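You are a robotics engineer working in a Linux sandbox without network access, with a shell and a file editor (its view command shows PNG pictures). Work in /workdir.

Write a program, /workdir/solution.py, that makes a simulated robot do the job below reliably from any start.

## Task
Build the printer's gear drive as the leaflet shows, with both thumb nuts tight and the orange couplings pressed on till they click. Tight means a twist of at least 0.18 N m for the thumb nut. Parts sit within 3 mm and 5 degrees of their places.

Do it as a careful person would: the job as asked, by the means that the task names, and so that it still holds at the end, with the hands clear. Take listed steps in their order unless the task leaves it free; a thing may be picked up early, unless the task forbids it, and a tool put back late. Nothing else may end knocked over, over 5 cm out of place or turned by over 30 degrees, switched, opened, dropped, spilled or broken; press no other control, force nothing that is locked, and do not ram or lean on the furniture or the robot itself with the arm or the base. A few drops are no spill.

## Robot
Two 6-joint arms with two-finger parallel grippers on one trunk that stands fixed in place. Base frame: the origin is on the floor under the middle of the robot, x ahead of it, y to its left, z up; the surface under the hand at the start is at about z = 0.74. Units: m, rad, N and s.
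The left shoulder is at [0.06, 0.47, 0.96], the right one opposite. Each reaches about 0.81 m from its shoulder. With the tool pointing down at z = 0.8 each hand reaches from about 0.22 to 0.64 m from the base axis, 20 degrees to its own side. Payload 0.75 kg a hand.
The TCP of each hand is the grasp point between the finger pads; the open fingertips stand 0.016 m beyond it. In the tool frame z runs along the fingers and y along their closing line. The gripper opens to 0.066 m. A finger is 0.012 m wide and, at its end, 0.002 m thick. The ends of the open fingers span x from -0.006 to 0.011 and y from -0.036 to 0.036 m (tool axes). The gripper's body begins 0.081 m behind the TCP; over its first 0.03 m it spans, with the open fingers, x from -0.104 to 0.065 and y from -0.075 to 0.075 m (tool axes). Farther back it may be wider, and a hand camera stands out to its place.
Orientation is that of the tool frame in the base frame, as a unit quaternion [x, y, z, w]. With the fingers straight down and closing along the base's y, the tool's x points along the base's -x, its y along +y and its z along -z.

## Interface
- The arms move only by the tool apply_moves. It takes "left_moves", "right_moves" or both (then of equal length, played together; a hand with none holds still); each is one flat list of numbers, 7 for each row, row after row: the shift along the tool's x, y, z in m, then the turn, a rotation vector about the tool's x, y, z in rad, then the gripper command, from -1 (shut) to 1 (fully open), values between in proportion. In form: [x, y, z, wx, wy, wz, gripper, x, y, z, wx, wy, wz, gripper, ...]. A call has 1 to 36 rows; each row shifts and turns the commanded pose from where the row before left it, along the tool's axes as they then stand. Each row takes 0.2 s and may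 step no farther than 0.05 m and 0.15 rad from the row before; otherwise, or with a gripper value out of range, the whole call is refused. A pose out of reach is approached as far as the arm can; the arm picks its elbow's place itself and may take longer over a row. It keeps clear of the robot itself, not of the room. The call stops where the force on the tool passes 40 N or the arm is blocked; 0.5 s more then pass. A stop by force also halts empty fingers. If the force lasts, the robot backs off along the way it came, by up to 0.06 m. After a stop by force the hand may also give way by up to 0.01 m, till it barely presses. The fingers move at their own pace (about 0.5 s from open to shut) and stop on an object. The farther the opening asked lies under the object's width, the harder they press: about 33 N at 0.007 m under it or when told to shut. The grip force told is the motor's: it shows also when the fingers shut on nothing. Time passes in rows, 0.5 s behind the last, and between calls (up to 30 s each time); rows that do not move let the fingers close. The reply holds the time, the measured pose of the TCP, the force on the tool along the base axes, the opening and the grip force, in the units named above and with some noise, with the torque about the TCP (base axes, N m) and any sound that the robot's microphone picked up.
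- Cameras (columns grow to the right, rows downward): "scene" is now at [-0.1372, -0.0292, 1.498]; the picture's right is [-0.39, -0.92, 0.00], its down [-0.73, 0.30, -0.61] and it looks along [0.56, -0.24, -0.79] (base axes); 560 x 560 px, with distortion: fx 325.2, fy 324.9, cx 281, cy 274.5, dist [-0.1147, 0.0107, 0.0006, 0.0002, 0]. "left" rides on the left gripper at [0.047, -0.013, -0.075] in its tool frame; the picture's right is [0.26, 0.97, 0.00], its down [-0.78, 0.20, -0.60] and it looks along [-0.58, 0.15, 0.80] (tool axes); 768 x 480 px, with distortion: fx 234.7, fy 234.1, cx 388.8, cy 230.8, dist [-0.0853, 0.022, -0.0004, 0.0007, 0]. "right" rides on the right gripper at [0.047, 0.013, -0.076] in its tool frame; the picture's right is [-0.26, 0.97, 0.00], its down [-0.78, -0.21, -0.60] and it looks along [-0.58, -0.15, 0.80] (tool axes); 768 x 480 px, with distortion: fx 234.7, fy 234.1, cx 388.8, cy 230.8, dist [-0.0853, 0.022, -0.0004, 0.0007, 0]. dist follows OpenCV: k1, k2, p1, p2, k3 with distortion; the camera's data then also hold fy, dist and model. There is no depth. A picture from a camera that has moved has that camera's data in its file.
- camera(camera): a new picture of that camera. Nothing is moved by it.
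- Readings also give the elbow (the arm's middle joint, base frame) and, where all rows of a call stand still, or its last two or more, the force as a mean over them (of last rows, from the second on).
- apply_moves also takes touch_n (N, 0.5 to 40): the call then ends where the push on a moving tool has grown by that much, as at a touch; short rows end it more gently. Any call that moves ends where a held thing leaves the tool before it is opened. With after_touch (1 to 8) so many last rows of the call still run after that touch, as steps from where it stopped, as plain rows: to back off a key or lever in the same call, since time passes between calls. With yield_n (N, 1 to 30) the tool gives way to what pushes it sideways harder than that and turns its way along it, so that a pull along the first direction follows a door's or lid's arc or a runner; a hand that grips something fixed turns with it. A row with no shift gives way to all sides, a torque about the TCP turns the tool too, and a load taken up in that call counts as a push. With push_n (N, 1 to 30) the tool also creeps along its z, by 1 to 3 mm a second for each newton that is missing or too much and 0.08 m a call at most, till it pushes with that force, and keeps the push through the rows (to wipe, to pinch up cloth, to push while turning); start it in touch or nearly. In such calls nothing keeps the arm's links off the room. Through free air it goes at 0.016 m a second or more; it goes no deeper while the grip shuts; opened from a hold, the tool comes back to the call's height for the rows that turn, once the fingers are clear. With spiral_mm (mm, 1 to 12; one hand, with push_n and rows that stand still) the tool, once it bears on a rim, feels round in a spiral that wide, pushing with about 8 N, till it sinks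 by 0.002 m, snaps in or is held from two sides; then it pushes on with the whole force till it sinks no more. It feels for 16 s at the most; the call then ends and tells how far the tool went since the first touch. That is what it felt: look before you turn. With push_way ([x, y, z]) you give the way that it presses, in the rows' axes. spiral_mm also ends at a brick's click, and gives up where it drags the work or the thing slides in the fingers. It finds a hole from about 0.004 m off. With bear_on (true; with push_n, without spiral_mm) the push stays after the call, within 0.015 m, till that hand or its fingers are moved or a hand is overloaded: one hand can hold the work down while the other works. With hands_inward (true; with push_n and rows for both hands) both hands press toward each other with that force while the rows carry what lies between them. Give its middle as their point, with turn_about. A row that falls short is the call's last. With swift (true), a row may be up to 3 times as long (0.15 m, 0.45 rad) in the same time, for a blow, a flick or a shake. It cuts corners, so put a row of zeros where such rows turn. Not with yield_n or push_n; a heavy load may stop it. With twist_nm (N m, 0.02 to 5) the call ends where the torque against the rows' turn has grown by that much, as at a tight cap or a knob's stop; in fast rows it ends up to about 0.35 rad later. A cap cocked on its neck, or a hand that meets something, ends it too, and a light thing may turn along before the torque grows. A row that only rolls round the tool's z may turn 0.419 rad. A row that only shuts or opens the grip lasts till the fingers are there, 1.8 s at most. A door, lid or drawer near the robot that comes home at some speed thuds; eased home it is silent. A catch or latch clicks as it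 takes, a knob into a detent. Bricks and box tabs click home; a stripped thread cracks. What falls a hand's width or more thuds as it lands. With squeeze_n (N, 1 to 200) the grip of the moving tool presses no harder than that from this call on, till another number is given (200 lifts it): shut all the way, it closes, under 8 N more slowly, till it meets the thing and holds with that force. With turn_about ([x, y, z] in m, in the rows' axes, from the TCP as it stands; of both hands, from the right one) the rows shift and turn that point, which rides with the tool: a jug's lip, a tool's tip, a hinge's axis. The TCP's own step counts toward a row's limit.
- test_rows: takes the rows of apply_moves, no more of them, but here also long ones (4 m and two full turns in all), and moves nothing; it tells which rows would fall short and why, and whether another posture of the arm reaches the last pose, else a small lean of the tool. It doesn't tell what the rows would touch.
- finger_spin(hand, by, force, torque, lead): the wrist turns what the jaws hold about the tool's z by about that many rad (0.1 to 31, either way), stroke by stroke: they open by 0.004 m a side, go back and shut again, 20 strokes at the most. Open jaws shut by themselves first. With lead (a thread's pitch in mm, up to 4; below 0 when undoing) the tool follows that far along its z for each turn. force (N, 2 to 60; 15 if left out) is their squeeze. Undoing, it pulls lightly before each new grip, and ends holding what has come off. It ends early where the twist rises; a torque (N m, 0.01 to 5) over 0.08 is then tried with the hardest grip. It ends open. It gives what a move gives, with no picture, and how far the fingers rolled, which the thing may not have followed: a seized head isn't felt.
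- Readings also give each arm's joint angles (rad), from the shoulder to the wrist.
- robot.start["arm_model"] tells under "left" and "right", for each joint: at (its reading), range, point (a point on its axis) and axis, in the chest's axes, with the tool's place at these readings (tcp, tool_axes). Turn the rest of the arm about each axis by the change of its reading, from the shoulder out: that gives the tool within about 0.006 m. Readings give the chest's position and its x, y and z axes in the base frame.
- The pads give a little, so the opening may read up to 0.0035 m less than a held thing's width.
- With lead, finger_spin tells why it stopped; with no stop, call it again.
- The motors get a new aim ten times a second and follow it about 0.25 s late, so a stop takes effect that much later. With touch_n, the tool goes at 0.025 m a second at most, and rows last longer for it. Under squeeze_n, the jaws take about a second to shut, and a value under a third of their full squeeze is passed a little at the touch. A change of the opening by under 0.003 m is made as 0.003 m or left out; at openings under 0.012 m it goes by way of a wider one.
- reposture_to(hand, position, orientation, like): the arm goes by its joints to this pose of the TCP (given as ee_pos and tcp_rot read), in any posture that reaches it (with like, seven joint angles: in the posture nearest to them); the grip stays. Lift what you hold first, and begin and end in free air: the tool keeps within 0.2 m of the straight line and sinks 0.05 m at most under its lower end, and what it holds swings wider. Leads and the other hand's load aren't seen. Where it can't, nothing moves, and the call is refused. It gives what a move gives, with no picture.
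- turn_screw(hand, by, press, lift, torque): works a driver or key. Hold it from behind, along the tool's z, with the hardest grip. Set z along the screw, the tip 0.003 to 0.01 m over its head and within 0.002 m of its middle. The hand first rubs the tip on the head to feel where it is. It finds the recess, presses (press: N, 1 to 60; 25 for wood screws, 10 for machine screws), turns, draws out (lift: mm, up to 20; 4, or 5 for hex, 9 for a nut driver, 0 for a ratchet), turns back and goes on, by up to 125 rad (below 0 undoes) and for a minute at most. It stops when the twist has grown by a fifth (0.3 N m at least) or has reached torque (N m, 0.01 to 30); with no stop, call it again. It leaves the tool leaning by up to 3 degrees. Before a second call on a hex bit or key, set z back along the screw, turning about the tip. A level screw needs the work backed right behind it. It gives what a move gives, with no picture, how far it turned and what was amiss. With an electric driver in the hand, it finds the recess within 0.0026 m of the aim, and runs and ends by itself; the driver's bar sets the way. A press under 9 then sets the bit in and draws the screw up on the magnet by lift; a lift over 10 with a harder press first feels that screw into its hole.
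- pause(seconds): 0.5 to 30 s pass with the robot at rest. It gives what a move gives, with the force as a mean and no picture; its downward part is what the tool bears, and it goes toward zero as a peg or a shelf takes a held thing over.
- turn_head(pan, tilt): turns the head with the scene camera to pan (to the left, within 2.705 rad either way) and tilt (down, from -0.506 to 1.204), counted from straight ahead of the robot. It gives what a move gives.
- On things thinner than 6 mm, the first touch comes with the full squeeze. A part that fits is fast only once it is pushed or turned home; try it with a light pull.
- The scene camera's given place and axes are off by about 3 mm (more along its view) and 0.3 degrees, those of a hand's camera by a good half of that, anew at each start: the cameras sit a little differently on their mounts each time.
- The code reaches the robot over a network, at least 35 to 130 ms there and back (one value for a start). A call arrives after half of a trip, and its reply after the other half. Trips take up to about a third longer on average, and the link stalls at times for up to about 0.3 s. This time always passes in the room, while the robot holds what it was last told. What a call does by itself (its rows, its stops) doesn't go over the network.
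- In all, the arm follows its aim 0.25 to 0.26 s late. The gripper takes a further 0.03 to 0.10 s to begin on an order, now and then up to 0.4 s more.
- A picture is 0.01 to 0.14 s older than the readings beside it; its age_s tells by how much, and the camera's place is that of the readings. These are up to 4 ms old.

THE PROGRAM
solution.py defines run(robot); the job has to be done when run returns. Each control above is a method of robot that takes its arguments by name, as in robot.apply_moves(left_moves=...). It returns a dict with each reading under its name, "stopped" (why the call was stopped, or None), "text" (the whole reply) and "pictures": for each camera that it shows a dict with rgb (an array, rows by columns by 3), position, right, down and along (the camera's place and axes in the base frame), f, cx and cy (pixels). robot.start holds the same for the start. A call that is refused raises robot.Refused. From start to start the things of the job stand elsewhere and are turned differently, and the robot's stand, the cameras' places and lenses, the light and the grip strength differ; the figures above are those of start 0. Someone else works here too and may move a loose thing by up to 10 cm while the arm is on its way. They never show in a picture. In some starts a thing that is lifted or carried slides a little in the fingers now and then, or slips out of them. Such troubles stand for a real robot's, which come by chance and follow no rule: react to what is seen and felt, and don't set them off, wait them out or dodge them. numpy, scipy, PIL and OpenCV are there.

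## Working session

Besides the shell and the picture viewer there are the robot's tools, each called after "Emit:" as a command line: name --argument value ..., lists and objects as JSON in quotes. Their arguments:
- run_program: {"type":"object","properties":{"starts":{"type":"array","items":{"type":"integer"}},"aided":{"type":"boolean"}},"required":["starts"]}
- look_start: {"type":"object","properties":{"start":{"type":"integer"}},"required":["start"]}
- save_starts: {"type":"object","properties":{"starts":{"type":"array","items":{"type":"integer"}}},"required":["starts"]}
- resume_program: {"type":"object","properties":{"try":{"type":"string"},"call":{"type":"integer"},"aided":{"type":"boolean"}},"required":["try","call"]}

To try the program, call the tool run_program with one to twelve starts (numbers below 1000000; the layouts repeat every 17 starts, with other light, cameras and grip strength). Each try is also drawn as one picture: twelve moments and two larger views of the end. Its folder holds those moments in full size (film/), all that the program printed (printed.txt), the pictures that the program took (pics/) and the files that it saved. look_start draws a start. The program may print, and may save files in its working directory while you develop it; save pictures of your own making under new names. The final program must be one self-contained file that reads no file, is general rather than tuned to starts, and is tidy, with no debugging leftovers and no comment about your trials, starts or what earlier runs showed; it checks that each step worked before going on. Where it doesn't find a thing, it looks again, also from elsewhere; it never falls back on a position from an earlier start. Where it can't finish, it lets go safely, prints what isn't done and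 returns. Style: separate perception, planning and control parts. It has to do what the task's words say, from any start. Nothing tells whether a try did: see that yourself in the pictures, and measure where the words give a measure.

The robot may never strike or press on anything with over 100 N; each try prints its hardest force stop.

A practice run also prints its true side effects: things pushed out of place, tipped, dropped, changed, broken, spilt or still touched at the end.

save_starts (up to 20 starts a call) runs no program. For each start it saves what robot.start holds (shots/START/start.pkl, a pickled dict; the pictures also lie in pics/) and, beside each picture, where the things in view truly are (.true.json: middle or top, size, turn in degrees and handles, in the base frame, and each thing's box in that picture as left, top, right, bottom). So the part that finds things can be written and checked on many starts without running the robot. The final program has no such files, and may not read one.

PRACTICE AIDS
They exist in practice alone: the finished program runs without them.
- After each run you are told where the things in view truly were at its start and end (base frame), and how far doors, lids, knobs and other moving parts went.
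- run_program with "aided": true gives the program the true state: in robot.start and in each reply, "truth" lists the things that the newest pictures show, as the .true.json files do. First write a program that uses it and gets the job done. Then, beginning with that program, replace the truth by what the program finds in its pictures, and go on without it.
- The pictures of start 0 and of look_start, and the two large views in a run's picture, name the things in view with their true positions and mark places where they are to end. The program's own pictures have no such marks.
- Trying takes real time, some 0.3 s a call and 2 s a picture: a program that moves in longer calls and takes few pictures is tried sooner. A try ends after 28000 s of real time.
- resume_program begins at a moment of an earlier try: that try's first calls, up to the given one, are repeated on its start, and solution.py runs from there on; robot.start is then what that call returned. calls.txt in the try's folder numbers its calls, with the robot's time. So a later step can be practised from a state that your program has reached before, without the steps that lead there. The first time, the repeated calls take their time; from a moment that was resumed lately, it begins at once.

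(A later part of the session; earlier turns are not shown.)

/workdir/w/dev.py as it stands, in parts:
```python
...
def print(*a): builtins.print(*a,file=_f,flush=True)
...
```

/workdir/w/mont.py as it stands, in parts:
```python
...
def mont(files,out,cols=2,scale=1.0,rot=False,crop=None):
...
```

```bash
cd /workdir; cat src/70_arm.py w/dev.py w/off.py w/build.py w/mont.py; tail -8 runs/010_start17/out.txt; ls runs/010_start0 runs/010_start0/pics | head -60; tail -12 runs/010_start0/calls.txt | cut -c1-300
```

```text
# =============================================================================
# Control: one arm with its gripper and camera
# =============================================================================

class Arm:
    """Moves one arm to true poses in the room, in spite of its soft joints and the offsets in its readings."""

    ROW_TURN = 0.12
    MAX_ROWS = 36
    # How far the aim of each joint has to lead it before the joint gives way to friction.
    SLACK = np.array([2.5, 13.0, 5.0, 2.5, 2.5, 2.0]) * 1e-3

    def __init__(self, robot, side):
        self.robot, self.side = robot, side
        self.reading = robot.start
        chest = make_pose(self.reading["chest position"], nearest_rotation(np.transpose(self.reading["chest axes"])))
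        self.chain = Chain(self.reading["arm_model"][side], chest)
        self.joints = self._read_joints()
        mount = inverse(self.chain.pose(self.joints)) @ View(self.reading["pictures"][side]).read_pose
        self.calibration = Calibration(self.chain, mount)
        self.aim = self.chain.pose(self.joints)
        self.lead = np.zeros(6)
        self.grip = 1.0
        self.sounds = ""

    # ---- readings

    def _read_joints(self):
        """The joint angles, made finer by the tool's position, which is told more exactly."""
        joints = np.array(self.reading[self.side + "_joint angles"])[Chain.JOINTS]
        pose, jacobian = self.chain.forward(joints)
        miss = np.array(self.reading[self.side + "_ee_pos"]) - pose[:3, 3]
        rows = jacobian[:3]
        return joints + rows.T @ np.linalg.solve(rows @ rows.T + 0.01 * np.eye(3), miss)

    @property
    def pose(self):
        return self.calibration.tool_pose(self.joints)

    @property
    def opening(self):
        return self.reading[self.side + "_width"]

    @property
    def force(self):
        return np.array(self.reading[self.side + "_wrist_force"])

    def _take(self, reading):
        self.reading = reading
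        self.joints = self._read_joints()
        return reading

    def view_of(self, picture):
        view = View(picture)
        view.joints = self.chain.solve(view.read_pose @ inverse(self.calibration.told_mount), self.joints)
        self.calibration.place(view)
        tool = inverse(self.calibration.mount)
        view.hidden = view.silhouette([transform(tool, solid) for solid in finger_solids(self.opening)], 3)
        return view

    def look(self):
        view = self.view_of(self.robot.camera(camera=self.side)["pictures"][self.side])
        self.joints = view.joints
        return view

    # ---- motion

    def _send(self, aims, grips=None, **options):
        """Runs rows that take the aim through the given poses, which count in the readings' frame."""
        grips = [self.grip] * len(aims) if grips is None else grips
        for first in range(0, len(aims), self.MAX_ROWS):
            rows = []
            for aim, grip in list(zip(aims, grips))[first:first + self.MAX_ROWS]:
                rows += [*to_twist(inverse(self.aim) @ aim), grip]
                self.aim, self.grip = aim, grip
            self._take(self.robot.apply_moves(**{self.side + "_moves": [float(x) for x in rows]}, **options))
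            if self.reading["stopped"] or "push_n" in options:
                self._lose_aim()
                break
        return self.reading["stopped"]

    def _lose_aim(self):
        """After a call that chose its own end, the aim is taken to lie where the tool is."""
        self.aim = self.chain.pose(self.joints)
        self.lead = np.zeros(6)

    def _steps(self, start, end, step):
        change = to_twist(inverse(start) @ end)
        count = max(np.linalg.norm(change[:3]) / step, np.linalg.norm(change[3:]) / self.ROW_TURN)
        count = max(1, int(np.ceil(count - 1e-6)))
        return [blend(start, end, (k + 1) / count) for k in range(count)]

    def _joints_for(self, pose, near):
        offsets = self.calibration.offsets
        return self.chain.solve(pose, near + offsets) - offsets

    def move(self, *poses, step=0.035, rest=0, opening=None, **options):
        """Goes through the poses in straight lines, leading each joint by its slack."""
        if opening is not None:
            self.grip = float(np.clip(2 * opening / FULL_OPENING - 1, -1, 1))
        bias = self.chain.solve(self.aim, self.joints) - self.joints - self.lead
        fade = options.pop("fade", False)
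        aims, start, joints = [], self.pose, self.joints
        for pose in poses:
            for waypoint in self._steps(start, pose, step):
                following = self._joints_for(waypoint, joints)
                self.lead = np.clip(self.lead + 12 * (following - joints), -self.SLACK, self.SLACK)
                joints = following
                aims += self._steps((aims or [self.aim])[-1], self.chain.pose(joints + self.lead + bias), 0.049)
            start = pose
        return self._send(aims + aims[-1:] * rest, **options)

    def settle(self, pose, tolerance=0.7 * MM, height_tolerance=1.0 * MM, tries=4):
        """Creeps up on a pose close by till the tool's readings agree with it."""
        for _ in range(tries):
            miss = pose[:3, 3] - self.pose[:3, 3]
            if np.linalg.norm(miss[:2]) < tolerance and abs(miss[2]) < height_tolerance:
                return True
            self.move(pose)
        return False

    def set_opening(self, opening, **options):
        self.grip = float(np.clip(2 * opening / FULL_OPENING - 1, -1, 1))
        return self._send([self.aim], **options)
import pickle, builtins, time, traceback
np.set_printoptions(precision=2,suppress=True,linewidth=200)
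_f=open('out.txt','w')
def print(*a): builtins.print(*a,file=_f,flush=True)
DOWN=np.diag([-1.,1,-1])
def tool_at(x,y,z,yaw=0,lean=0,roll=0): return make_pose((x,y,z),rotation(UP*yaw*DEG)@rotation([0,-lean*DEG,0])@rotation([roll*DEG,0,0])@DOWN)
def truth(robot,name): return [t for t in robot.start['truth'] if t['name']==name]
def devcal(robot,a):
    t=truth(robot,'drive plate')[0]; plate=level_pose(*t['centre'][:2],PLATE_Z,t['yaw']*DEG); x,y=t['centre'][:2]
    views=[]
    for p in [tool_at(x-.03,y,0.95,15),tool_at(x-.04,y,0.90,-45),tool_at(x-.02,y+.0,0.89,80),tool_at(x-.04,y-.03,0.93,15,-12),tool_at(x-.03,y,0.90,15,15),tool_at(x-.03,y-.03,0.90,40,0,20)]:
        a.move(p,rest=2); views.append(a.look())
    m,sup=locate_fingers(views,a.calibration.told_mount,a.opening); a.calibration.mount=a.calibration.finger_mount=m
    print('mount',(m[:3,3]-a.calibration.told_mount[:3,3])*1e3,sup)
    for i,v in enumerate(views):
        a.calibration.place(v)
        f=fit_plate(v,inverse(v.pose)@plate,spread_information(.05,.3),(30,15,8,4,2,2) if i==0 else (12,6,3,2,2))
        if f.support>.8: plate=a.calibration.learn(v,f,plate,[.02,.02,.1])
        a.calibration.place(v)
    print('cal',f.inliers,f.expected,a.calibration.offsets/DEG,a.calibration.spread/DEG,plate[:2,3]*1e3,yaw_of(plate)/DEG)
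    s=np.array([.06,-.47,0]); u=np.r_[x,y,0]-s; e=plate[:3,3]-s
    a.fix=turn_about(s,UP*(np.arctan2(e[1],e[0])-np.arctan2(u[1],u[0])))
    return plate
def dpick(a,kind,xy,yaw=0,along=.0035):
    x,y,_=transform(a.fix,[*xy,0]); G=level_pose(x,y,TABLE_Z)
    a.move(at_height(a.pose,max(.88,a.pose[2,3])),tool_at(x,y,.88,yaw),tool_at(x,y,TABLE_Z+kind.height+.04,yaw),rest=2,opening=kind.grip_width+.018)
    v=a.look(); f=fit_silhouette(v,kind,inverse(v.pose)@G,STANDING,(16,8,4,2)); G2=v.pose@f.pose
    print('pick',kind.name,f.inliers,f.expected,(G2-G)[:3,3]*1e3)
    T=tool_at(*G2[:2,3],TABLE_Z+kind.tip_height*MM+FINGERTIP_Z,yaw)@make_pose((-along,0,0))
    a.move(raised(T,.012)); a.move(raised(T,.004)); a.move(T); a.settle(T); print(' at',to_twist(inverse(T)@a.pose)*1e3,a.force)
    a.set_opening(0); print(' shut',a.opening,a.reading['right_grip_force'],a.force,to_twist(inverse(T)@a.pose)*1e3)
    v=a.look(); f=fit_silhouette(v,kind,inverse(v.pose)@G2,STANDING,(6,3,2)); held=a.calibration.mount@f.pose
    print(' sil',f.inliers,f.expected,held[:3,3]*1e3)
    if kind.has_bore:
        f=fit_bore(v,kind,f.pose,STANDING,(3,2,2)); held=a.calibration.mount@f.pose; print(' bore',f.inliers,f.expected,held[:3,3]*1e3)
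    a.move(at_height(a.pose,.88),rest=1); v=a.look()
    if kind.has_bore:
        g=fit_bore(v,kind,f.pose,STANDING,(3,2,2)); print(' lifted',g.inliers,g.expected,(a.calibration.mount@g.pose)[:3,3]*1e3,a.opening)
    return held
def dplate(a,plate,held=None,kind=None):
    v=a.look(); mask=None
    f=fit_plate(v,inverse(v.pose)@plate,spread_information(.004,.02),(8,4,2,2),mask); loc=v.pose@f.pose
    print('  plate',f.inliers,f.expected,to_twist(inverse(plate)@loc)*1e3); return loc
def dtarget(loc,seat,held,yaw,height,off=(0,0)):
    "tool pose with the part's foot at height (m) over the plate"
    want=tool_at(0,0,0,yaw)@held; P=loc@make_pose(np.r_[np.array(seat.place)*MM,height]); P=P@level_pose(0,0,0,yaw_of(want)-yaw_of(P))
    return P@inverse(held)@make_pose((*off,0))
def rel(a,loc,seat,held):
    p=inverse(loc)@a.pose@held; return np.r_[p[:3,3]*1e3-np.r_[seat.place,0],p[:2,2]/DEG]
def dhover(a,plate,seat,held,yaw,off=(0,0)):
    top=seat.pin_top*MM
    T=dtarget(plate,seat,held,yaw,top+.025,off); a.move(at_height(a.pose,max(a.pose[2,3],T[2,3]+.01)),raised(T,.01),T)
    a.move(dtarget(plate,seat,held,yaw,top+.012,off),rest=2); loc=dplate(a,plate)
    a.move(dtarget(loc,seat,held,yaw,top+.006,off)); print('  6',rel(a,loc,seat,held))
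    T=dtarget(loc,seat,held,yaw,top+.003,off); a.move(T); print('  3',rel(a,loc,seat,held)); a.settle(T,.4*MM,1.5*MM); print('  s',rel(a,loc,seat,held),a.force)
    return loc
def jsend(a,dq,n=1,rest=0,**kw):
    q0=a.chain.solve(a.aim,a.joints); return a._send([a.chain.pose(q0+dq*(k+1)/n) for k in range(n)]+[a.chain.pose(q0+dq)]*rest,**kw)
def repivot(a,v,kind,held0):
    h=inverse(held0); p=transform(h,[held0[0,3],0,.014]); ax=h[:3,1]; w=np.r_[-np.cross(ax,p),ax]; y=np.r_[ax,0,0,0]
    cov=np.outer(w,w)*.1**2+np.outer(y,y)*.0005**2+np.diag([1e-5]*3+[1e-4]*3)**2
    f=fit_bore(v,kind,inverse(a.calibration.mount)@held0,np.linalg.inv(cov),(4,3,2,2)); H=a.calibration.mount@f.pose
    return H,to_twist(H@h)[4]/DEG,f
def dengage(a,plate,seat,held,yaw,depth=.006,thr=.003):
    top=seat.pin_top*MM; T=dtarget(plate,seat,held,yaw,top+.025); a.move(at_height(a.pose,max(a.pose[2,3],T[2,3]+.01)),raised(T,.01),T)
    for k in range(5):
        a.move(dtarget(plate,seat,held,yaw,top+.012),rest=2); plate=dplate(a,plate)
        for h in(.007,.0045,.003):
            a.move(dtarget(plate,seat,held,yaw,top+h)); r=rel(a,plate,seat,held)
            if h<.005 and np.hypot(*r[:2])<.7: break
        a.move(dtarget(plate,seat,held,yaw,top-depth),step=.003); r1=rel(a,plate,seat,held); print(' engage',r[:3],r1,a.force)
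        if r1[2]*MM<top-thr: break
        a.move(raised(a.pose,.022))
    return plate
def tail(a): return ' | '.join(l for l in a.reading['text'].split('\n') if not l.startswith(('right_ee','right_tcp','right_joint ','right joints','left_')))
import sys,pickle,glob,json,os; sys.path.insert(0,'/workdir/w')
from lib import *
from mont import mont
np.set_printoptions(precision=2,suppress=True,linewidth=200)
class R: pass
def arm_for(start,side='right'):
    r=R(); r.start=pickle.load(open(f'/workdir/shots/{start%17}/start.pkl','rb')); return Arm(r,side)
def pic(path):
    j=json.load(open(path+'.json')); j['rgb']=cv2.imread(path+'.png')[...,::-1]; return j
def rectify(v,pose,x0,x1,y0,y1,z=0,res=0.0002):
    "pose: object in camera frame"
    X,Y=np.meshgrid(np.arange(x0,x1,res),np.arange(y1,y0,-res))
    uv=v.project(transform(pose,np.stack([X,Y,X*0+z],-1))).astype(np.float32)
    return cv2.remap(v.rgb[...,::-1].copy(),uv[...,0],uv[...,1],cv2.INTER_CUBIC)
def calib(run,start,skip=(),n=6,xy=None):
    a=arm_for(start); files=sorted(glob.glob(f'/workdir/runs/{run}/pics/*_right.png'))[1:]
    views=[]
    for f in files:
        v=a.view_of(pic(f[:-4])); v.name=os.path.basename(f)[:3]; a.joints=v.joints; views.append(v)
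    m,sup=locate_fingers(views[:12],a.calibration.told_mount,0.0659); a.calibration.mount=a.calibration.finger_mount=m
    print('mount',(m[:3,3]-a.calibration.told_mount[:3,3])*1e3,sup)
    plate=level_pose(*xy[:2],PLATE_Z,xy[2]*DEG)
    for i,v in enumerate(views[:n]):
        if i in skip: continue
        a.calibration.place(v)
        f=fit_plate(v,inverse(v.pose)@plate,spread_information(.05,.3),(30,15,8,4,2,2) if i==0 else (12,6,3,2,2)); v.fit=f
        plate=a.calibration.learn(v,f,plate,[.02,.02,.1]); a.calibration.place(v)
        print('cal',v.name,f.inliers,f.expected,a.calibration.offsets/DEG,plate[:2,3]*1e3,round(yaw_of(plate)/DEG,2),to_twist(inverse(v.pose@f.pose)@plate)*1e3)
    for v in views: a.calibration.place(v)
    print(a.calibration.spread/DEG, to_twist(inverse(m)@a.calibration.mount)*1e3)
    return a,views,plate
def side_view(v,pose,xy,half,z0,z1,res=.0001,grid=.005):
    "pose: frame in camera; vertical plane through xy facing the camera"
    c=inverse(pose)[:3,3]; d=np.r_[c[:2]-xy,0]; el=np.degrees(np.arctan2(c[2]-(z0+z1)/2,np.linalg.norm(d))); dist=np.linalg.norm(c-np.r_[xy,(z0+z1)/2]); s=np.cross(UP,unit(d))
    U,Z=np.meshgrid(np.arange(-half,half,res),np.arange(z1,z0,-res))
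    uv=v.project(transform(pose,np.r_[xy,0]+U[...,None]*s+Z[...,None]*UP))
    im=cv2.remap(v.rgb[...,::-1].copy(),uv[...,0].astype(np.float32),uv[...,1].astype(np.float32),cv2.INTER_CUBIC)
    bad=v.blocked(uv).mean()
    for z in np.arange(np.ceil(z0/grid)*grid,z1,grid):
        r=int(round((z1-z)/res)); cv2.line(im,(0,r),(12 if round(z/grid)%2 else 24,r),(0,0,255),1); cv2.line(im,(im.shape[1]-12,r),(im.shape[1],r),(0,0,255),1)
    for u in np.arange(-np.floor(half/grid)*grid,half,grid):
        k=int(round((u+half)/res)); cv2.line(im,(k,0),(k,14 if abs(u)<1e-6 else 7),(0,0,255),1); cv2.line(im,(k,im.shape[0]-(14 if abs(u)<1e-6 else 7)),(k,im.shape[0]),(0,0,255),1)
    cv2.putText(im,'%.0f'%el,(2,30),0,.5,(255,0,0),1)
    return im,el,dist,bad
NAME={'black drum gear':BLACK,'tall blue gear':BLUE,'red double gear':RED,'yellow idler gear':YELLOW,'brass spacer':SPACER,'drive coupling':COUPLING,'thumb nut':NUT,'white double gear':WHITE,'green fuser gear':GREEN}
def overlay(v,pose,pts,half=70,z=3,centre=None):
    c=v.project(transform(pose,pts)); m=np.rint(c.mean(0) if centre is None else centre).astype(int)
    M=np.array([[z,0,-(m[0]-half)*z],[0,z,-(m[1]-half)*z]],float)
    im=cv2.warpAffine(v.rgb[...,::-1].copy(),M,(2*half*z,2*half*z),flags=cv2.INTER_CUBIC)
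    for p in (c-m+half)*z: cv2.circle(im,tuple(np.rint(p*8).astype(int)),8,(255,0,255),-1,cv2.LINE_AA,3)
    return im
import glob,sys
parts=[open(f).read().strip('\n') for f in sorted(glob.glob('/workdir/src/*.py'))]
lib='\n\n\n'.join(parts)+'\n'
open('/workdir/w/lib.py','w').write(lib)
extra=''.join('\n\n'+open(f).read() for f in sys.argv[1:])
open('/workdir/solution.py','w').write(lib+extra)
compile(lib+extra,'solution.py','exec')
import cv2,numpy as np,sys
def mont(files,out,cols=2,scale=1.0,rot=False,crop=None):
    ims=[]
    for f in files:
        im=cv2.imread(f) if isinstance(f,str) else f
        if crop: im=im[crop[1]:crop[3],crop[0]:crop[2]]
        if rot: im=cv2.rotate(im,cv2.ROTATE_180)
        if scale!=1: im=cv2.resize(im,None,fx=scale,fy=scale,interpolation=cv2.INTER_CUBIC if scale>1 else cv2.INTER_AREA)
        im=im.copy()
        if isinstance(f,str): cv2.putText(im,f.split('/')[-1][:-4],(3,14),0,0.5,(0,255,255),1)
        ims.append(im)
    h=max(i.shape[0] for i in ims); w=max(i.shape[1] for i in ims)
    ims=[np.pad(i,((0,h-i.shape[0]),(0,w-i.shape[1]),(0,0))) for i in ims]
    while len(ims)%cols: ims.append(np.zeros_like(ims[0]))
    cv2.imwrite(out,np.vstack([np.hstack(ims[i:i+cols]) for i in range(0,len(ims),cols)]))
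  plate 267 309 [ 0.17 -0.05 -0.01 -1.3   0.73  0.27]
 engage [ 0.03 -0.49 45.88] [ 1.37 -1.66 41.17 -0.14  0.51] [-8.2 -5.6 10.5]
  plate 265 311 [-0.16  0.06 -0.07 -1.31  0.73 -0.7 ]
 engage [ 0.89 -1.11 41.76] [ 0.24 -0.22 38.41  0.05  0.1 ] [-7.1 -5.9  2.4]
spin [ 0.35  3.38 14.95  0.62  0.17] None clock: 156.0 | right_wrist_force: [0.8, 0.9, 2.4] | right_mean force: [2.14, 2.15, 2.84] | right_wrist_torque: [0.0, 0.18, -0.08] | right_width: 0.0661 | right_grip_force: 0.0 | right_elbow: [0.2451, -0.3262, 1.156] | chest position: [0.0001, 0.0001, 0.96] | chest axes: [[1.0, 0.0, 0.0], [0.0, 1.0, 0.0], [0.0, 0.0, 1.0]] | head pan, tilt: [-0.361, 1.021] | fingers rolled: 2.356 | strokes: 4
  plate 187 198 [ 0.9   0.84  0.41  1.55  2.54 -2.88]
spin [-0.09  1.64 15.1   0.82  0.52] the arm has no room for the strokes clock: 183.7 | right_wrist_force: [1.6, 3.0, -0.2] | right_wrist_torque: [-0.16, 0.11, 0.11] | right_width: 0.021 | right_grip_force: 16.2 | right_elbow: [0.2451, -0.3262, 1.156] | chest position: [0.0001, 0.0001, 0.96] | chest axes: [[1.0, 0.0, 0.0], [0.0, 1.0, 0.0], [0.0, 0.0, 1.0]] | head pan, tilt: [-0.361, 1.021] | fingers rolled: 0.454 | strokes: 3 | stopped: the arm has no room for the strokes
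  plate 118 121 [ 0.75  1.14 -0.2  -4.14  3.36 -7.57]
runs/010_start0:
calls.txt
film
film.png
out.txt
pics
printed.txt
solution.py

runs/010_start0/pics:
000_left.json
000_left.png
000_right.json
000_right.png
000_scene.json
000_scene.png
002_right.json
002_right.png
004_right.json
004_right.png
007_right.json
007_right.png
009_right.json
009_right.png
011_right.json
011_right.png
014_right.json
014_right.png
016_right.json
016_right.png
024_right.json
024_right.png
026_right.json
026_right.png
030_right.json
030_right.png
042_right.json
042_right.png
044_right.json
044_right.png
051_right.json
051_right.png
053_right.json
053_right.png
057_right.json
057_right.png
064_right.json
064_right.png
072_right.json
072_right.png
077_right.json
077_right.png
086_right.json
086_right.png
091_right.json
091_right.png
094_right.json
094_right.png
103_right.json
103_right.png
93 91.3 s apply_moves
94 91.3 s camera
95 92.2 s apply_moves
96 92.9 s apply_moves
97 94.1 s apply_moves
98 94.2 s camera
99 149.9 s finger_spin
100 150.0 s camera
101 151.0 s apply_moves
102 151.0 s camera
103 156.4 s apply_moves
104 156.5 s camera
```

View /workdir/start0/pics/000_scene.png

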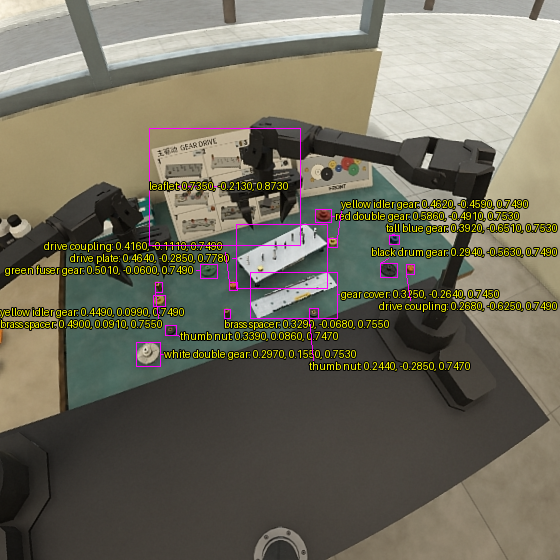

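```bash
cd /workdir; ls runs/010_start0/pics/*right.png | tail -8; ls runs/010_start17/pics/*right.png | tail -8; python3 -c "
import sys; sys.path.insert(0,'w')
from mont import mont
import glob
a=sorted(glob.glob('runs/010_start0/pics/*right.png'))[-4:]; b=sorted(glob.glob('runs/010_start17/pics/*right.png'))[-5:-1]
mont(a+b,'w/a.png',cols=4,scale=1.3,crop=(230,80,560,400))
"; python3 - <<'E'
import pickle
s=pickle.load(open('/workdir/shots/0/start.pkl','rb'))
print(s['arm_model']['right']['range'])
print(s['text'])
E
```

```text
runs/010_start0/pics/094_right.png
runs/010_start0/pics/103_right.png
runs/010_start0/pics/105_right.png
runs/010_start0/pics/109_right.png
runs/010_start0/pics/113_right.png
runs/010_start0/pics/116_right.png
runs/010_start0/pics/118_right.png
runs/010_start0/pics/120_right.png
runs/010_start17/pics/096_right.png
runs/010_start17/pics/103_right.png
runs/010_start17/pics/110_right.png
runs/010_start17/pics/116_right.png
runs/010_start17/pics/119_right.png
runs/010_start17/pics/122_right.png
runs/010_start17/pics/124_right.png
runs/010_start17/pics/126_right.png
[[-3.05433, 3.05433], [-1.81514, 1.22173], [0.0, 0.0], [0.03491, 3.10669], [-3.05433, 3.05433], [-1.8326, 2.19911], [-3.05433, 3.05433]]
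clock: 0.0
left_ee_pos: [0.3447, 0.0733, 0.9727]
left_tcp_rot: [0.002, 1.0, 0.007, -0.004]
left_wrist_force: [0.9, 0.1, 0.5]
left_wrist_torque: [0.01, 0.04, -0.02]
left_width: 0.0659
left_grip_force: 0.1
left_joint angles: [0.949, 0.487, 0.0, 1.168, -0.002, 1.504, 0.944]
left_elbow: [0.1719, 0.313, 1.1969]
right_ee_pos: [0.3648, -0.203, 1.0168]
right_tcp_rot: [-0.002, 1.0, -0.005, -0.005]
right_wrist_force: [0.8, -0.1, 0.5]
right_wrist_torque: [-0.01, -0.01, 0.02]
right_width: 0.0659
right_grip_force: 0.1
right_joint angles: [0.721, 0.171, 0.0, 1.497, 0.0, 1.491, 0.717]
right_elbow: [0.142, -0.398, 1.246]
chest position: [0.0, -0.0001, 0.9601]
chest axes: [[1.0, 0.0, 0.0], [0.0, 1.0, 0.0], [0.0, 0.0, 1.0]]
head pan, tilt: [-0.396, 0.913]
```

View /workdir/w/a.png

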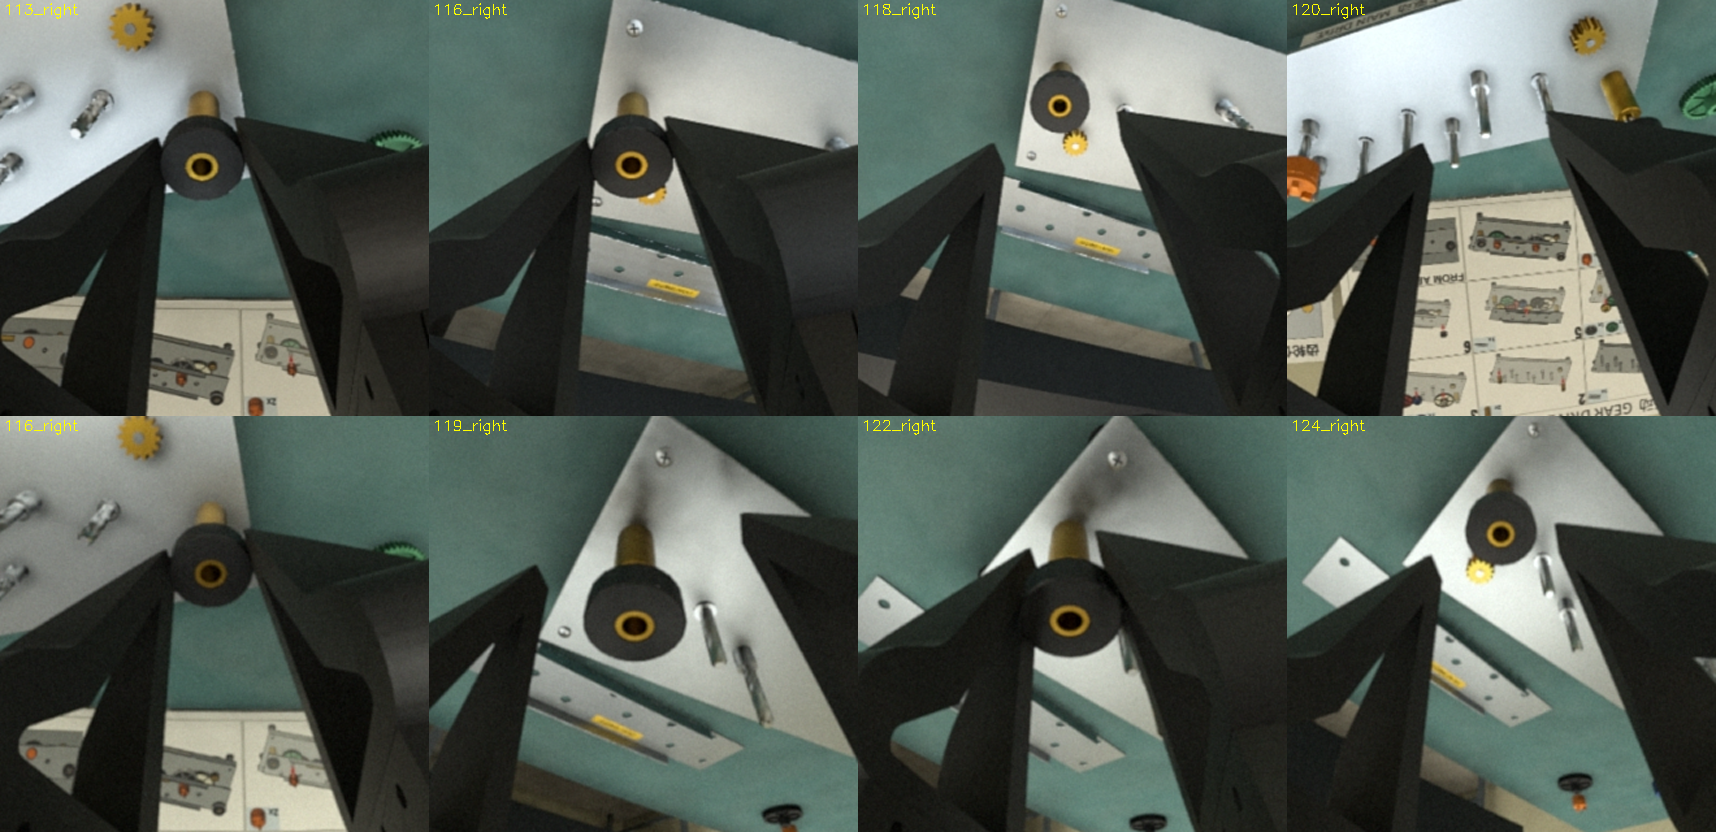

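View /workdir/w/leaf.png

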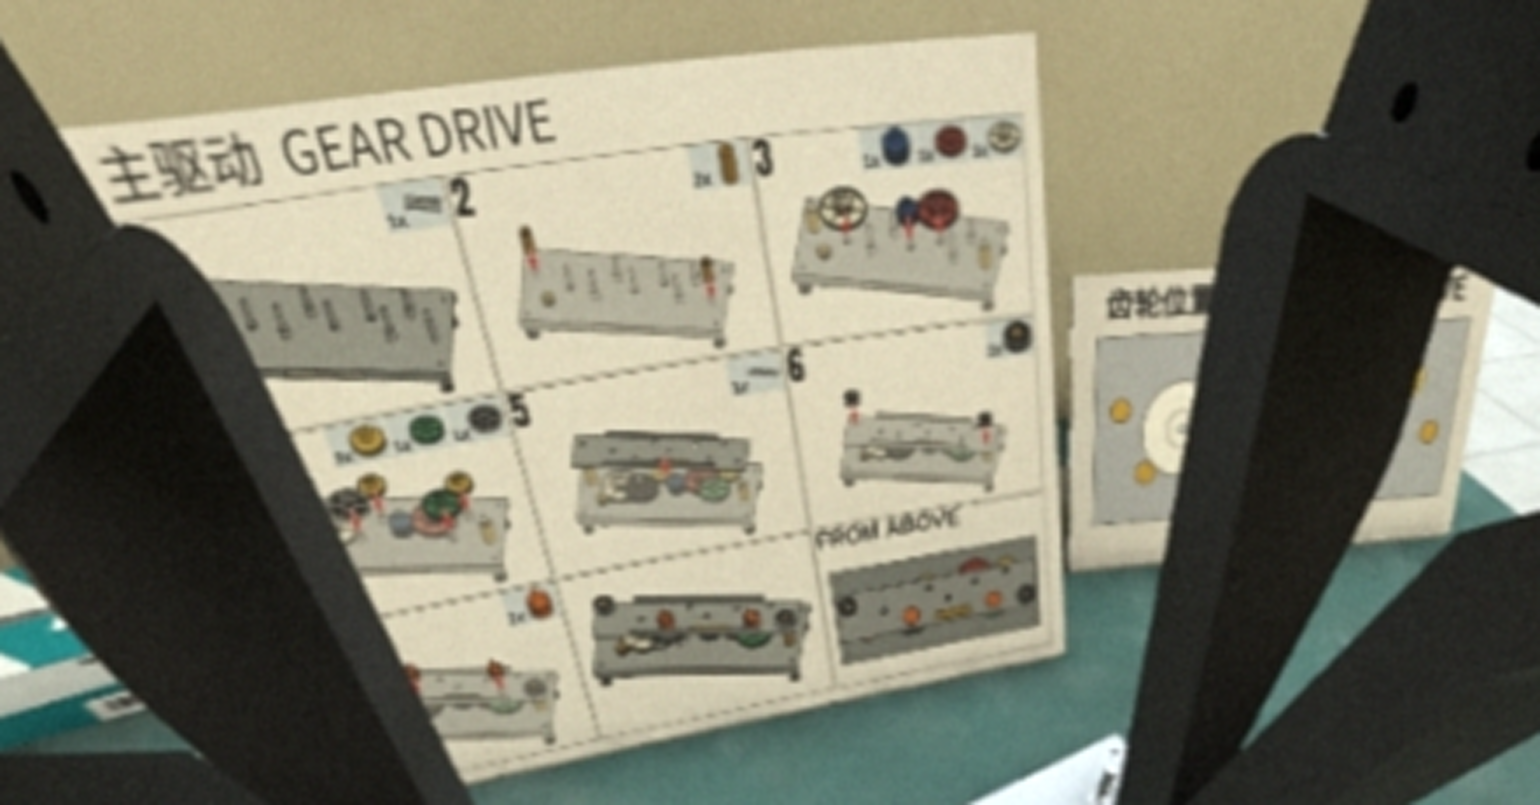

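```bash
cd /workdir; cat > solution.py <<'E'
import numpy as np, builtins
np.set_printoptions(precision=3,suppress=True,linewidth=200)
_f=open('out.txt','w')
def print(*a): builtins.print(*a,file=_f,flush=True)
def run(robot):
    r=robot.start; print(list(r.keys()))
    def show(tag,r):
        print(tag,r.get('clock'),np.array(r['right_ee_pos'])*1e3,r['right_joint angles'][6],r['right_wrist_force'],r['right_wrist_torque'],r['right_width'],r['right_grip_force'],r['stopped'],r.get('heard'))
    def nut():
        r=robot.camera(camera='right'); print('   ',[ (t['centre'],t['yaw']) for t in r['truth'] if t['name']=='thumb nut' and t['centre'][2]>.78])
    def roll(by,g,dz=0,**k):
        n=int(np.ceil(abs(by)/.41)); return robot.apply_moves(right_moves=[0,0,dz/n,0,0,by/n,g]*n,**k)
    r=robot.apply_moves(right_moves=[0,0,0,0,0,0,-1]); show('s',r); nut()
    for k in range(8):
        q=r['right_joint angles'][6]
        r=roll(2.9-q,-1,twist_nm=.3); show('fwd',r); nut()
        if r['stopped']: break
        r=robot.apply_moves(right_moves=[0,0,0,0,0,0,.1]); show('open',r)
        r=roll(-2.9-r['right_joint angles'][6],.1); show('back',r)
        r=robot.apply_moves(right_moves=[0,0,0,0,0,0,-1]); show('shut',r)
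    robot.apply_moves(right_moves=[0,0,0,0,0,0,.3]); robot.apply_moves(right_moves=[0,0,-.04,0,0,0,.3]); nut()
E
```

```text
(no output)
```

Emit:
resume_program --try "010_start0" --call 98 --aided true

```text
start 0: the program ran to its end; ended at 169 s after 45 calls; force stops 0; side effects: none; picture: runs/011_start0/film.png
truly, at the start (base frame, m): drive plate middle [0.464, -0.285, 0.778], turned -78.0 degrees; white double gear middle [0.297, 0.155, 0.753], turned -144.0 degrees; black drum gear middle [0.294, -0.563, 0.749], turned 156.0 degrees; yellow idler gear middle [0.449, 0.099, 0.749], turned 86.0 degrees; tall blue gear middle [0.392, -0.651, 0.753], turned 91.0 degrees; red double gear middle [0.586, -0.491, 0.753], turned 102.0 degrees; green fuser gear middle [0.501, -0.06, 0.749], turned -156.0 degrees; yellow idler gear middle [0.462, -0.459, 0.749], turned 85.0 degrees; gear cover middle [0.325, -0.264, 0.745], turned -87.0 degrees; brass spacer middle [0.49, 0.091, 0.755], turned 125.0 degrees; brass spacer middle [0.329, -0.068, 0.755], turned 129.0 degrees; thumb nut middle [0.339, 0.086, 0.747], turned -6.0 degrees; drive coupling middle [0.416, -0.111, 0.749], turned 46.0 degrees; thumb nut middle [0.244, -0.285, 0.747], turned 0.0 degrees; drive coupling middle [0.268, -0.625, 0.749], turned -152.0 degrees; leaflet middle [0.735, -0.213, 0.873], turned -91.0 degrees
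truly, at the end (base frame, m): drive plate middle [0.463, -0.287, 0.778], turned -77.0 degrees; white double gear middle [0.297, 0.155, 0.753], turned -144.0 degrees; black drum gear middle [0.294, -0.563, 0.749], turned 156.0 degrees; yellow idler gear middle [0.449, 0.099, 0.749], turned 86.0 degrees; tall blue gear middle [0.392, -0.651, 0.753], turned 91.0 degrees; red double gear middle [0.586, -0.491, 0.753], turned 102.0 degrees; green fuser gear middle [0.501, -0.06, 0.749], turned -156.0 degrees; yellow idler gear middle [0.462, -0.459, 0.749], turned 85.0 degrees; gear cover middle [0.325, -0.264, 0.745], turned -87.0 degrees; brass spacer middle [0.49, 0.091, 0.755], turned 125.0 degrees; brass spacer middle [0.45, -0.174, 0.789], turned 124.0 degrees; thumb nut middle [0.339, 0.086, 0.747], turned -6.0 degrees; drive coupling middle [0.467, -0.357, 0.814], turned 30.0 degrees; thumb nut middle [0.45, -0.174, 0.812], turned 38.0 degrees; drive coupling middle [0.268, -0.625, 0.749], turned -152.0 degrees; leaflet middle [0.735, -0.213, 0.873], turned -91.0 degrees
```

```bash
cd /workdir; cat runs/011*/out.txt
```

```text
['stopped', 'text', 'clock', 'left_ee_pos', 'left_tcp_rot', 'left_wrist_force', 'left_wrist_torque', 'left_width', 'left_grip_force', 'left_joint angles', 'left_elbow', 'right_ee_pos', 'right_tcp_rot', 'right_wrist_force', 'right_wrist_torque', 'right_width', 'right_grip_force', 'right_joint angles', 'right_elbow', 'chest position', 'chest axes', 'head pan, tilt', 'taken', 'truth', 'pictures', 'arm_model']
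s 94.9 [ 451.9 -170.1  831.2] 0.393 [0.9, -0.2, 13.0] [-0.26, 0.36, 0.01] 0.0248 32.9 None None
    [([0.452, -0.172, 0.819], -14.0)]
fwd 97.0 [ 452.5 -169.7  830.8] 2.88 [1.6, 2.4, 11.5] [-0.19, 0.44, -0.01] 0.0248 33.2 None None
    [([0.452, -0.172, 0.818], -157.0)]
open 98.0 [ 453.1 -169.9  827.8] 2.892 [2.7, 2.2, 4.0] [-0.06, 0.28, -0.06] 0.0356 0.1 None None
back 101.6 [ 451.4 -171.1  825.2] -2.896 [1.2, 1.6, 1.9] [-0.27, 0.17, 0.04] 0.0356 0.1 None None
shut 102.6 [ 451.3 -170.4  824.9] -2.901 [6.8, 6.0, 5.6] [-0.23, 0.3, -0.04] 0.0248 33.0 None None
fwd 106.1 [ 451.1 -170.9  824.1] 2.892 [-5.2, -3.3, 0.3] [0.22, -0.28, 0.06] 0.0248 33.7 None None
    [([0.451, -0.173, 0.818], -129.0)]
open 107.2 [ 451.2 -170.8  824. ] 2.904 [1.6, 1.9, 2.0] [-0.21, 0.22, 0.01] 0.0367 0.0 None None
back 110.9 [ 451.2 -171.1  824.1] -2.901 [-3.2, -3.1, 2.2] [-0.05, 0.05, -0.02] 0.0367 0.1 None None
shut 111.9 [ 451.  -170.6  824.1] -2.901 [-0.1, -0.7, 2.4] [-0.1, 0.24, -0.02] 0.0248 33.6 None None
fwd 115.6 [ 450.8 -171.2  823.5] 2.894 [-3.4, -2.8, 1.2] [0.15, 0.41, 0.0] 0.0248 33.2 None None
    [([0.451, -0.173, 0.817], -102.0)]
open 116.6 [ 450.9 -171.1  823.5] 2.897 [-6.4, -3.9, -0.3] [0.03, -0.08, -0.01] 0.0356 0.1 None None
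back 120.2 [ 451.  -172.2  823.3] -2.89 [-0.6, -0.6, 0.6] [-0.11, -0.04, 0.06] 0.0356 0.0 None None
shut 121.2 [ 450.5 -171.4  823.2] -2.892 [-3.5, -2.6, -0.1] [0.06, 0.02, 0.03] 0.0248 32.5 None None
fwd 124.7 [ 450.  -172.   822.2] 2.885 [2.5, 1.6, 4.5] [-0.05, 0.2, 0.06] 0.0248 33.4 None None
    [([0.45, -0.173, 0.816], -72.0)]
open 125.8 [ 450.  -172.   822.2] 2.89 [-6.9, -4.8, 1.1] [0.05, -0.09, 0.04] 0.0367 0.0 None None
back 129.3 [ 450.8 -171.7  822.5] -2.887 [2.2, 2.1, 0.5] [-0.27, 0.17, 0.03] 0.0367 0.0 None None
shut 130.3 [ 450.5 -171.2  822.5] -2.89 [-3.7, -1.7, 0.1] [0.14, -0.19, 0.07] 0.0248 32.9 None None
fwd 133.9 [ 450.3 -171.2  822. ] 2.883 [2.4, 2.1, 0.1] [0.01, 0.45, -0.01] 0.0248 33.8 None None
    [([0.45, -0.174, 0.815], -44.0)]
open 134.9 [ 450.3 -171.2  822. ] 2.889 [-1.3, -0.6, -0.3] [0.04, -0.1, 0.03] 0.0367 0.0 None None
back 138.5 [ 450.3 -172.7  822.1] -2.885 [-6.1, -5.1, -0.2] [0.06, -0.2, 0.06] 0.0367 0.0 None None
shut 139.5 [ 450.2 -171.6  822. ] -2.889 [3.0, 3.0, 1.1] [-0.35, 0.21, 0.02] 0.0245 32.9 None None
fwd 143.1 [ 450.3 -171.8  821.5] 2.885 [-4.9, -3.2, -0.5] [0.25, -0.21, 0.1] 0.0245 32.8 None None
    [([0.45, -0.174, 0.814], -16.0)]
open 144.1 [ 450.2 -171.9  822.2] 2.89 [-8.1, -6.0, 0.6] [0.1, -0.15, 0.02] 0.0367 0.0 None None
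back 147.7 [ 450.9 -172.2  821.3] -2.887 [-0.7, -1.3, -1.9] [0.18, -0.24, 0.02] 0.0367 0.1 None None
shut 148.6 [ 450.6 -171.8  821.3] -2.892 [-2.7, -3.0, 0.8] [0.1, -0.17, -0.06] 0.0245 32.8 None None
fwd 152.2 [ 450.1 -171.8  820.8] 2.885 [-3.9, -4.0, -0.4] [0.37, -0.17, 0.05] 0.0245 33.4 None None
    [([0.45, -0.174, 0.813], 12.0)]
open 153.2 [ 449.7 -172.1  820.8] 2.89 [-6.4, -4.9, -1.5] [0.18, -0.25, 0.02] 0.0364 0.0 None None
back 156.8 [ 450.2 -172.1  821. ] -2.889 [0.6, 1.3, -0.7] [-0.09, 0.23, -0.07] 0.0364 0.1 None None
shut 157.8 [ 450.1 -171.8  821. ] -2.894 [-5.5, -4.1, -0.3] [0.1, -0.2, 0.02] 0.0245 32.8 None None
fwd 161.4 [ 450.  -171.7  820.5] 2.887 [-0.3, -1.0, 0.3] [0.11, 0.19, 0.05] 0.0241 33.1 None None
    [([0.45, -0.174, 0.812], 38.0)]
open 162.4 [ 449.7 -172.   820.6] 2.894 [-6.7, -5.0, -1.6] [0.18, -0.25, 0.05] 0.0364 0.1 None None
back 166.0 [ 450.2 -171.9  820.7] -2.885 [-2.3, -2.1, -0.4] [0.15, -0.05, -0.07] 0.0364 0.1 None None
shut 167.0 [ 450.2 -171.8  820.7] -2.892 [-4.9, -4.4, -0.6] [0.25, -0.3, 0.02] 0.0241 33.0 None None
    [([0.45, -0.174, 0.812], 38.0)]
```

```bash
cd /workdir; tail -6 runs/011_start0/calls.txt; cat > solution.py <<'E'
import numpy as np, builtins
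np.set_printoptions(precision=3,suppress=True,linewidth=200)
_f=open('out.txt','w')
def print(*a): builtins.print(*a,file=_f,flush=True)
def run(robot):
    r=robot.start
    def show(tag,r):
        print(tag,r.get('clock'),np.array(r['right_ee_pos'])*1e3,r['right_joint angles'][6],r['right_wrist_force'],r['right_wrist_torque'],r['right_width'],r['right_grip_force'],r['stopped'],r.get('heard'))
    def nut():
        r=robot.camera(camera='right'); print('   ',[ (t['centre'],t['yaw']) for t in r['truth'] if t['name'] in('thumb nut','drive plate') and t['centre'][2]>.77])
    def roll(by,g,dz=0,st=.41,**k):
        n=int(np.ceil(abs(by)/st)); return robot.apply_moves(right_moves=[0,0,dz/n,0,0,by/n,g]*n,**k)
    r=robot.apply_moves(right_moves=[0,0,-.004,0,0,0,.1]*1+[0,0,0,0,0,0,.1]); show('s',r)
    r=robot.apply_moves(right_moves=[0,0,0,0,0,0,-1]); show('shut',r); nut()
    for k in range(3):
        q=r['right_joint angles'][6]
        r=roll(2.9-q,-1,st=.17,twist_nm=.1); show('fwd',r); nut()
        if r['stopped']: break
        r=robot.apply_moves(right_moves=[0,0,0,0,0,0,.1]); show('open',r)
        r=roll(-2.9-r['right_joint angles'][6],.1); show('back',r)
        r=robot.apply_moves(right_moves=[0,0,0,0,0,0,-1]); show('shut',r)
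    print(r['text'])
    for k in range(24):
        r=roll(.03 if k<12 else .08,-1); show('inc',r)
        if k%4==3: nut()
    robot.apply_moves(right_moves=[0,0,0,0,0,0,.3]); robot.apply_moves(right_moves=[0,0,-.04,0,0,0,.3]); nut()
E
```

```text
138 162.4 s apply_moves
139 166.0 s apply_moves
140 167.0 s apply_moves
141 168.0 s apply_moves
142 168.8 s apply_moves
143 168.8 s camera
```

Emit:
resume_program --try "011_start0" --call 139 --aided true

```text
start 0: the program ran to its end; ended at 210 s after 43 calls; force stops 0; side effects: none; picture: runs/012_start0/film.png
truly, at the start (base frame, m): drive plate middle [0.464, -0.285, 0.778], turned -78.0 degrees; white double gear middle [0.297, 0.155, 0.753], turned -144.0 degrees; black drum gear middle [0.294, -0.563, 0.749], turned 156.0 degrees; yellow idler gear middle [0.449, 0.099, 0.749], turned 86.0 degrees; tall blue gear middle [0.392, -0.651, 0.753], turned 91.0 degrees; red double gear middle [0.586, -0.491, 0.753], turned 102.0 degrees; green fuser gear middle [0.501, -0.06, 0.749], turned -156.0 degrees; yellow idler gear middle [0.462, -0.459, 0.749], turned 85.0 degrees; gear cover middle [0.325, -0.264, 0.745], turned -87.0 degrees; brass spacer middle [0.49, 0.091, 0.755], turned 125.0 degrees; brass spacer middle [0.329, -0.068, 0.755], turned 129.0 degrees; thumb nut middle [0.339, 0.086, 0.747], turned -6.0 degrees; drive coupling middle [0.416, -0.111, 0.749], turned 46.0 degrees; thumb nut middle [0.244, -0.285, 0.747], turned 0.0 degrees; drive coupling middle [0.268, -0.625, 0.749], turned -152.0 degrees; leaflet middle [0.735, -0.213, 0.873], turned -91.0 degrees
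truly, at the end (base frame, m): drive plate middle [0.464, -0.284, 0.778], turned -79.0 degrees; white double gear middle [0.297, 0.155, 0.753], turned -144.0 degrees; black drum gear middle [0.294, -0.563, 0.749], turned 156.0 degrees; yellow idler gear middle [0.449, 0.099, 0.749], turned 86.0 degrees; tall blue gear middle [0.392, -0.651, 0.753], turned 91.0 degrees; red double gear middle [0.586, -0.491, 0.753], turned 102.0 degrees; green fuser gear middle [0.501, -0.06, 0.749], turned -156.0 degrees; yellow idler gear middle [0.462, -0.459, 0.749], turned 85.0 degrees; gear cover middle [0.325, -0.264, 0.745], turned -87.0 degrees; brass spacer middle [0.49, 0.091, 0.755], turned 125.0 degrees; brass spacer middle [0.454, -0.171, 0.789], turned 122.0 degrees; thumb nut middle [0.339, 0.086, 0.747], turned -6.0 degrees; drive coupling middle [0.466, -0.354, 0.814], turned 28.0 degrees; thumb nut middle [0.455, -0.171, 0.811], turned -40.0 degrees; drive coupling middle [0.268, -0.625, 0.749], turned -152.0 degrees; leaflet middle [0.735, -0.213, 0.873], turned -91.0 degrees
```

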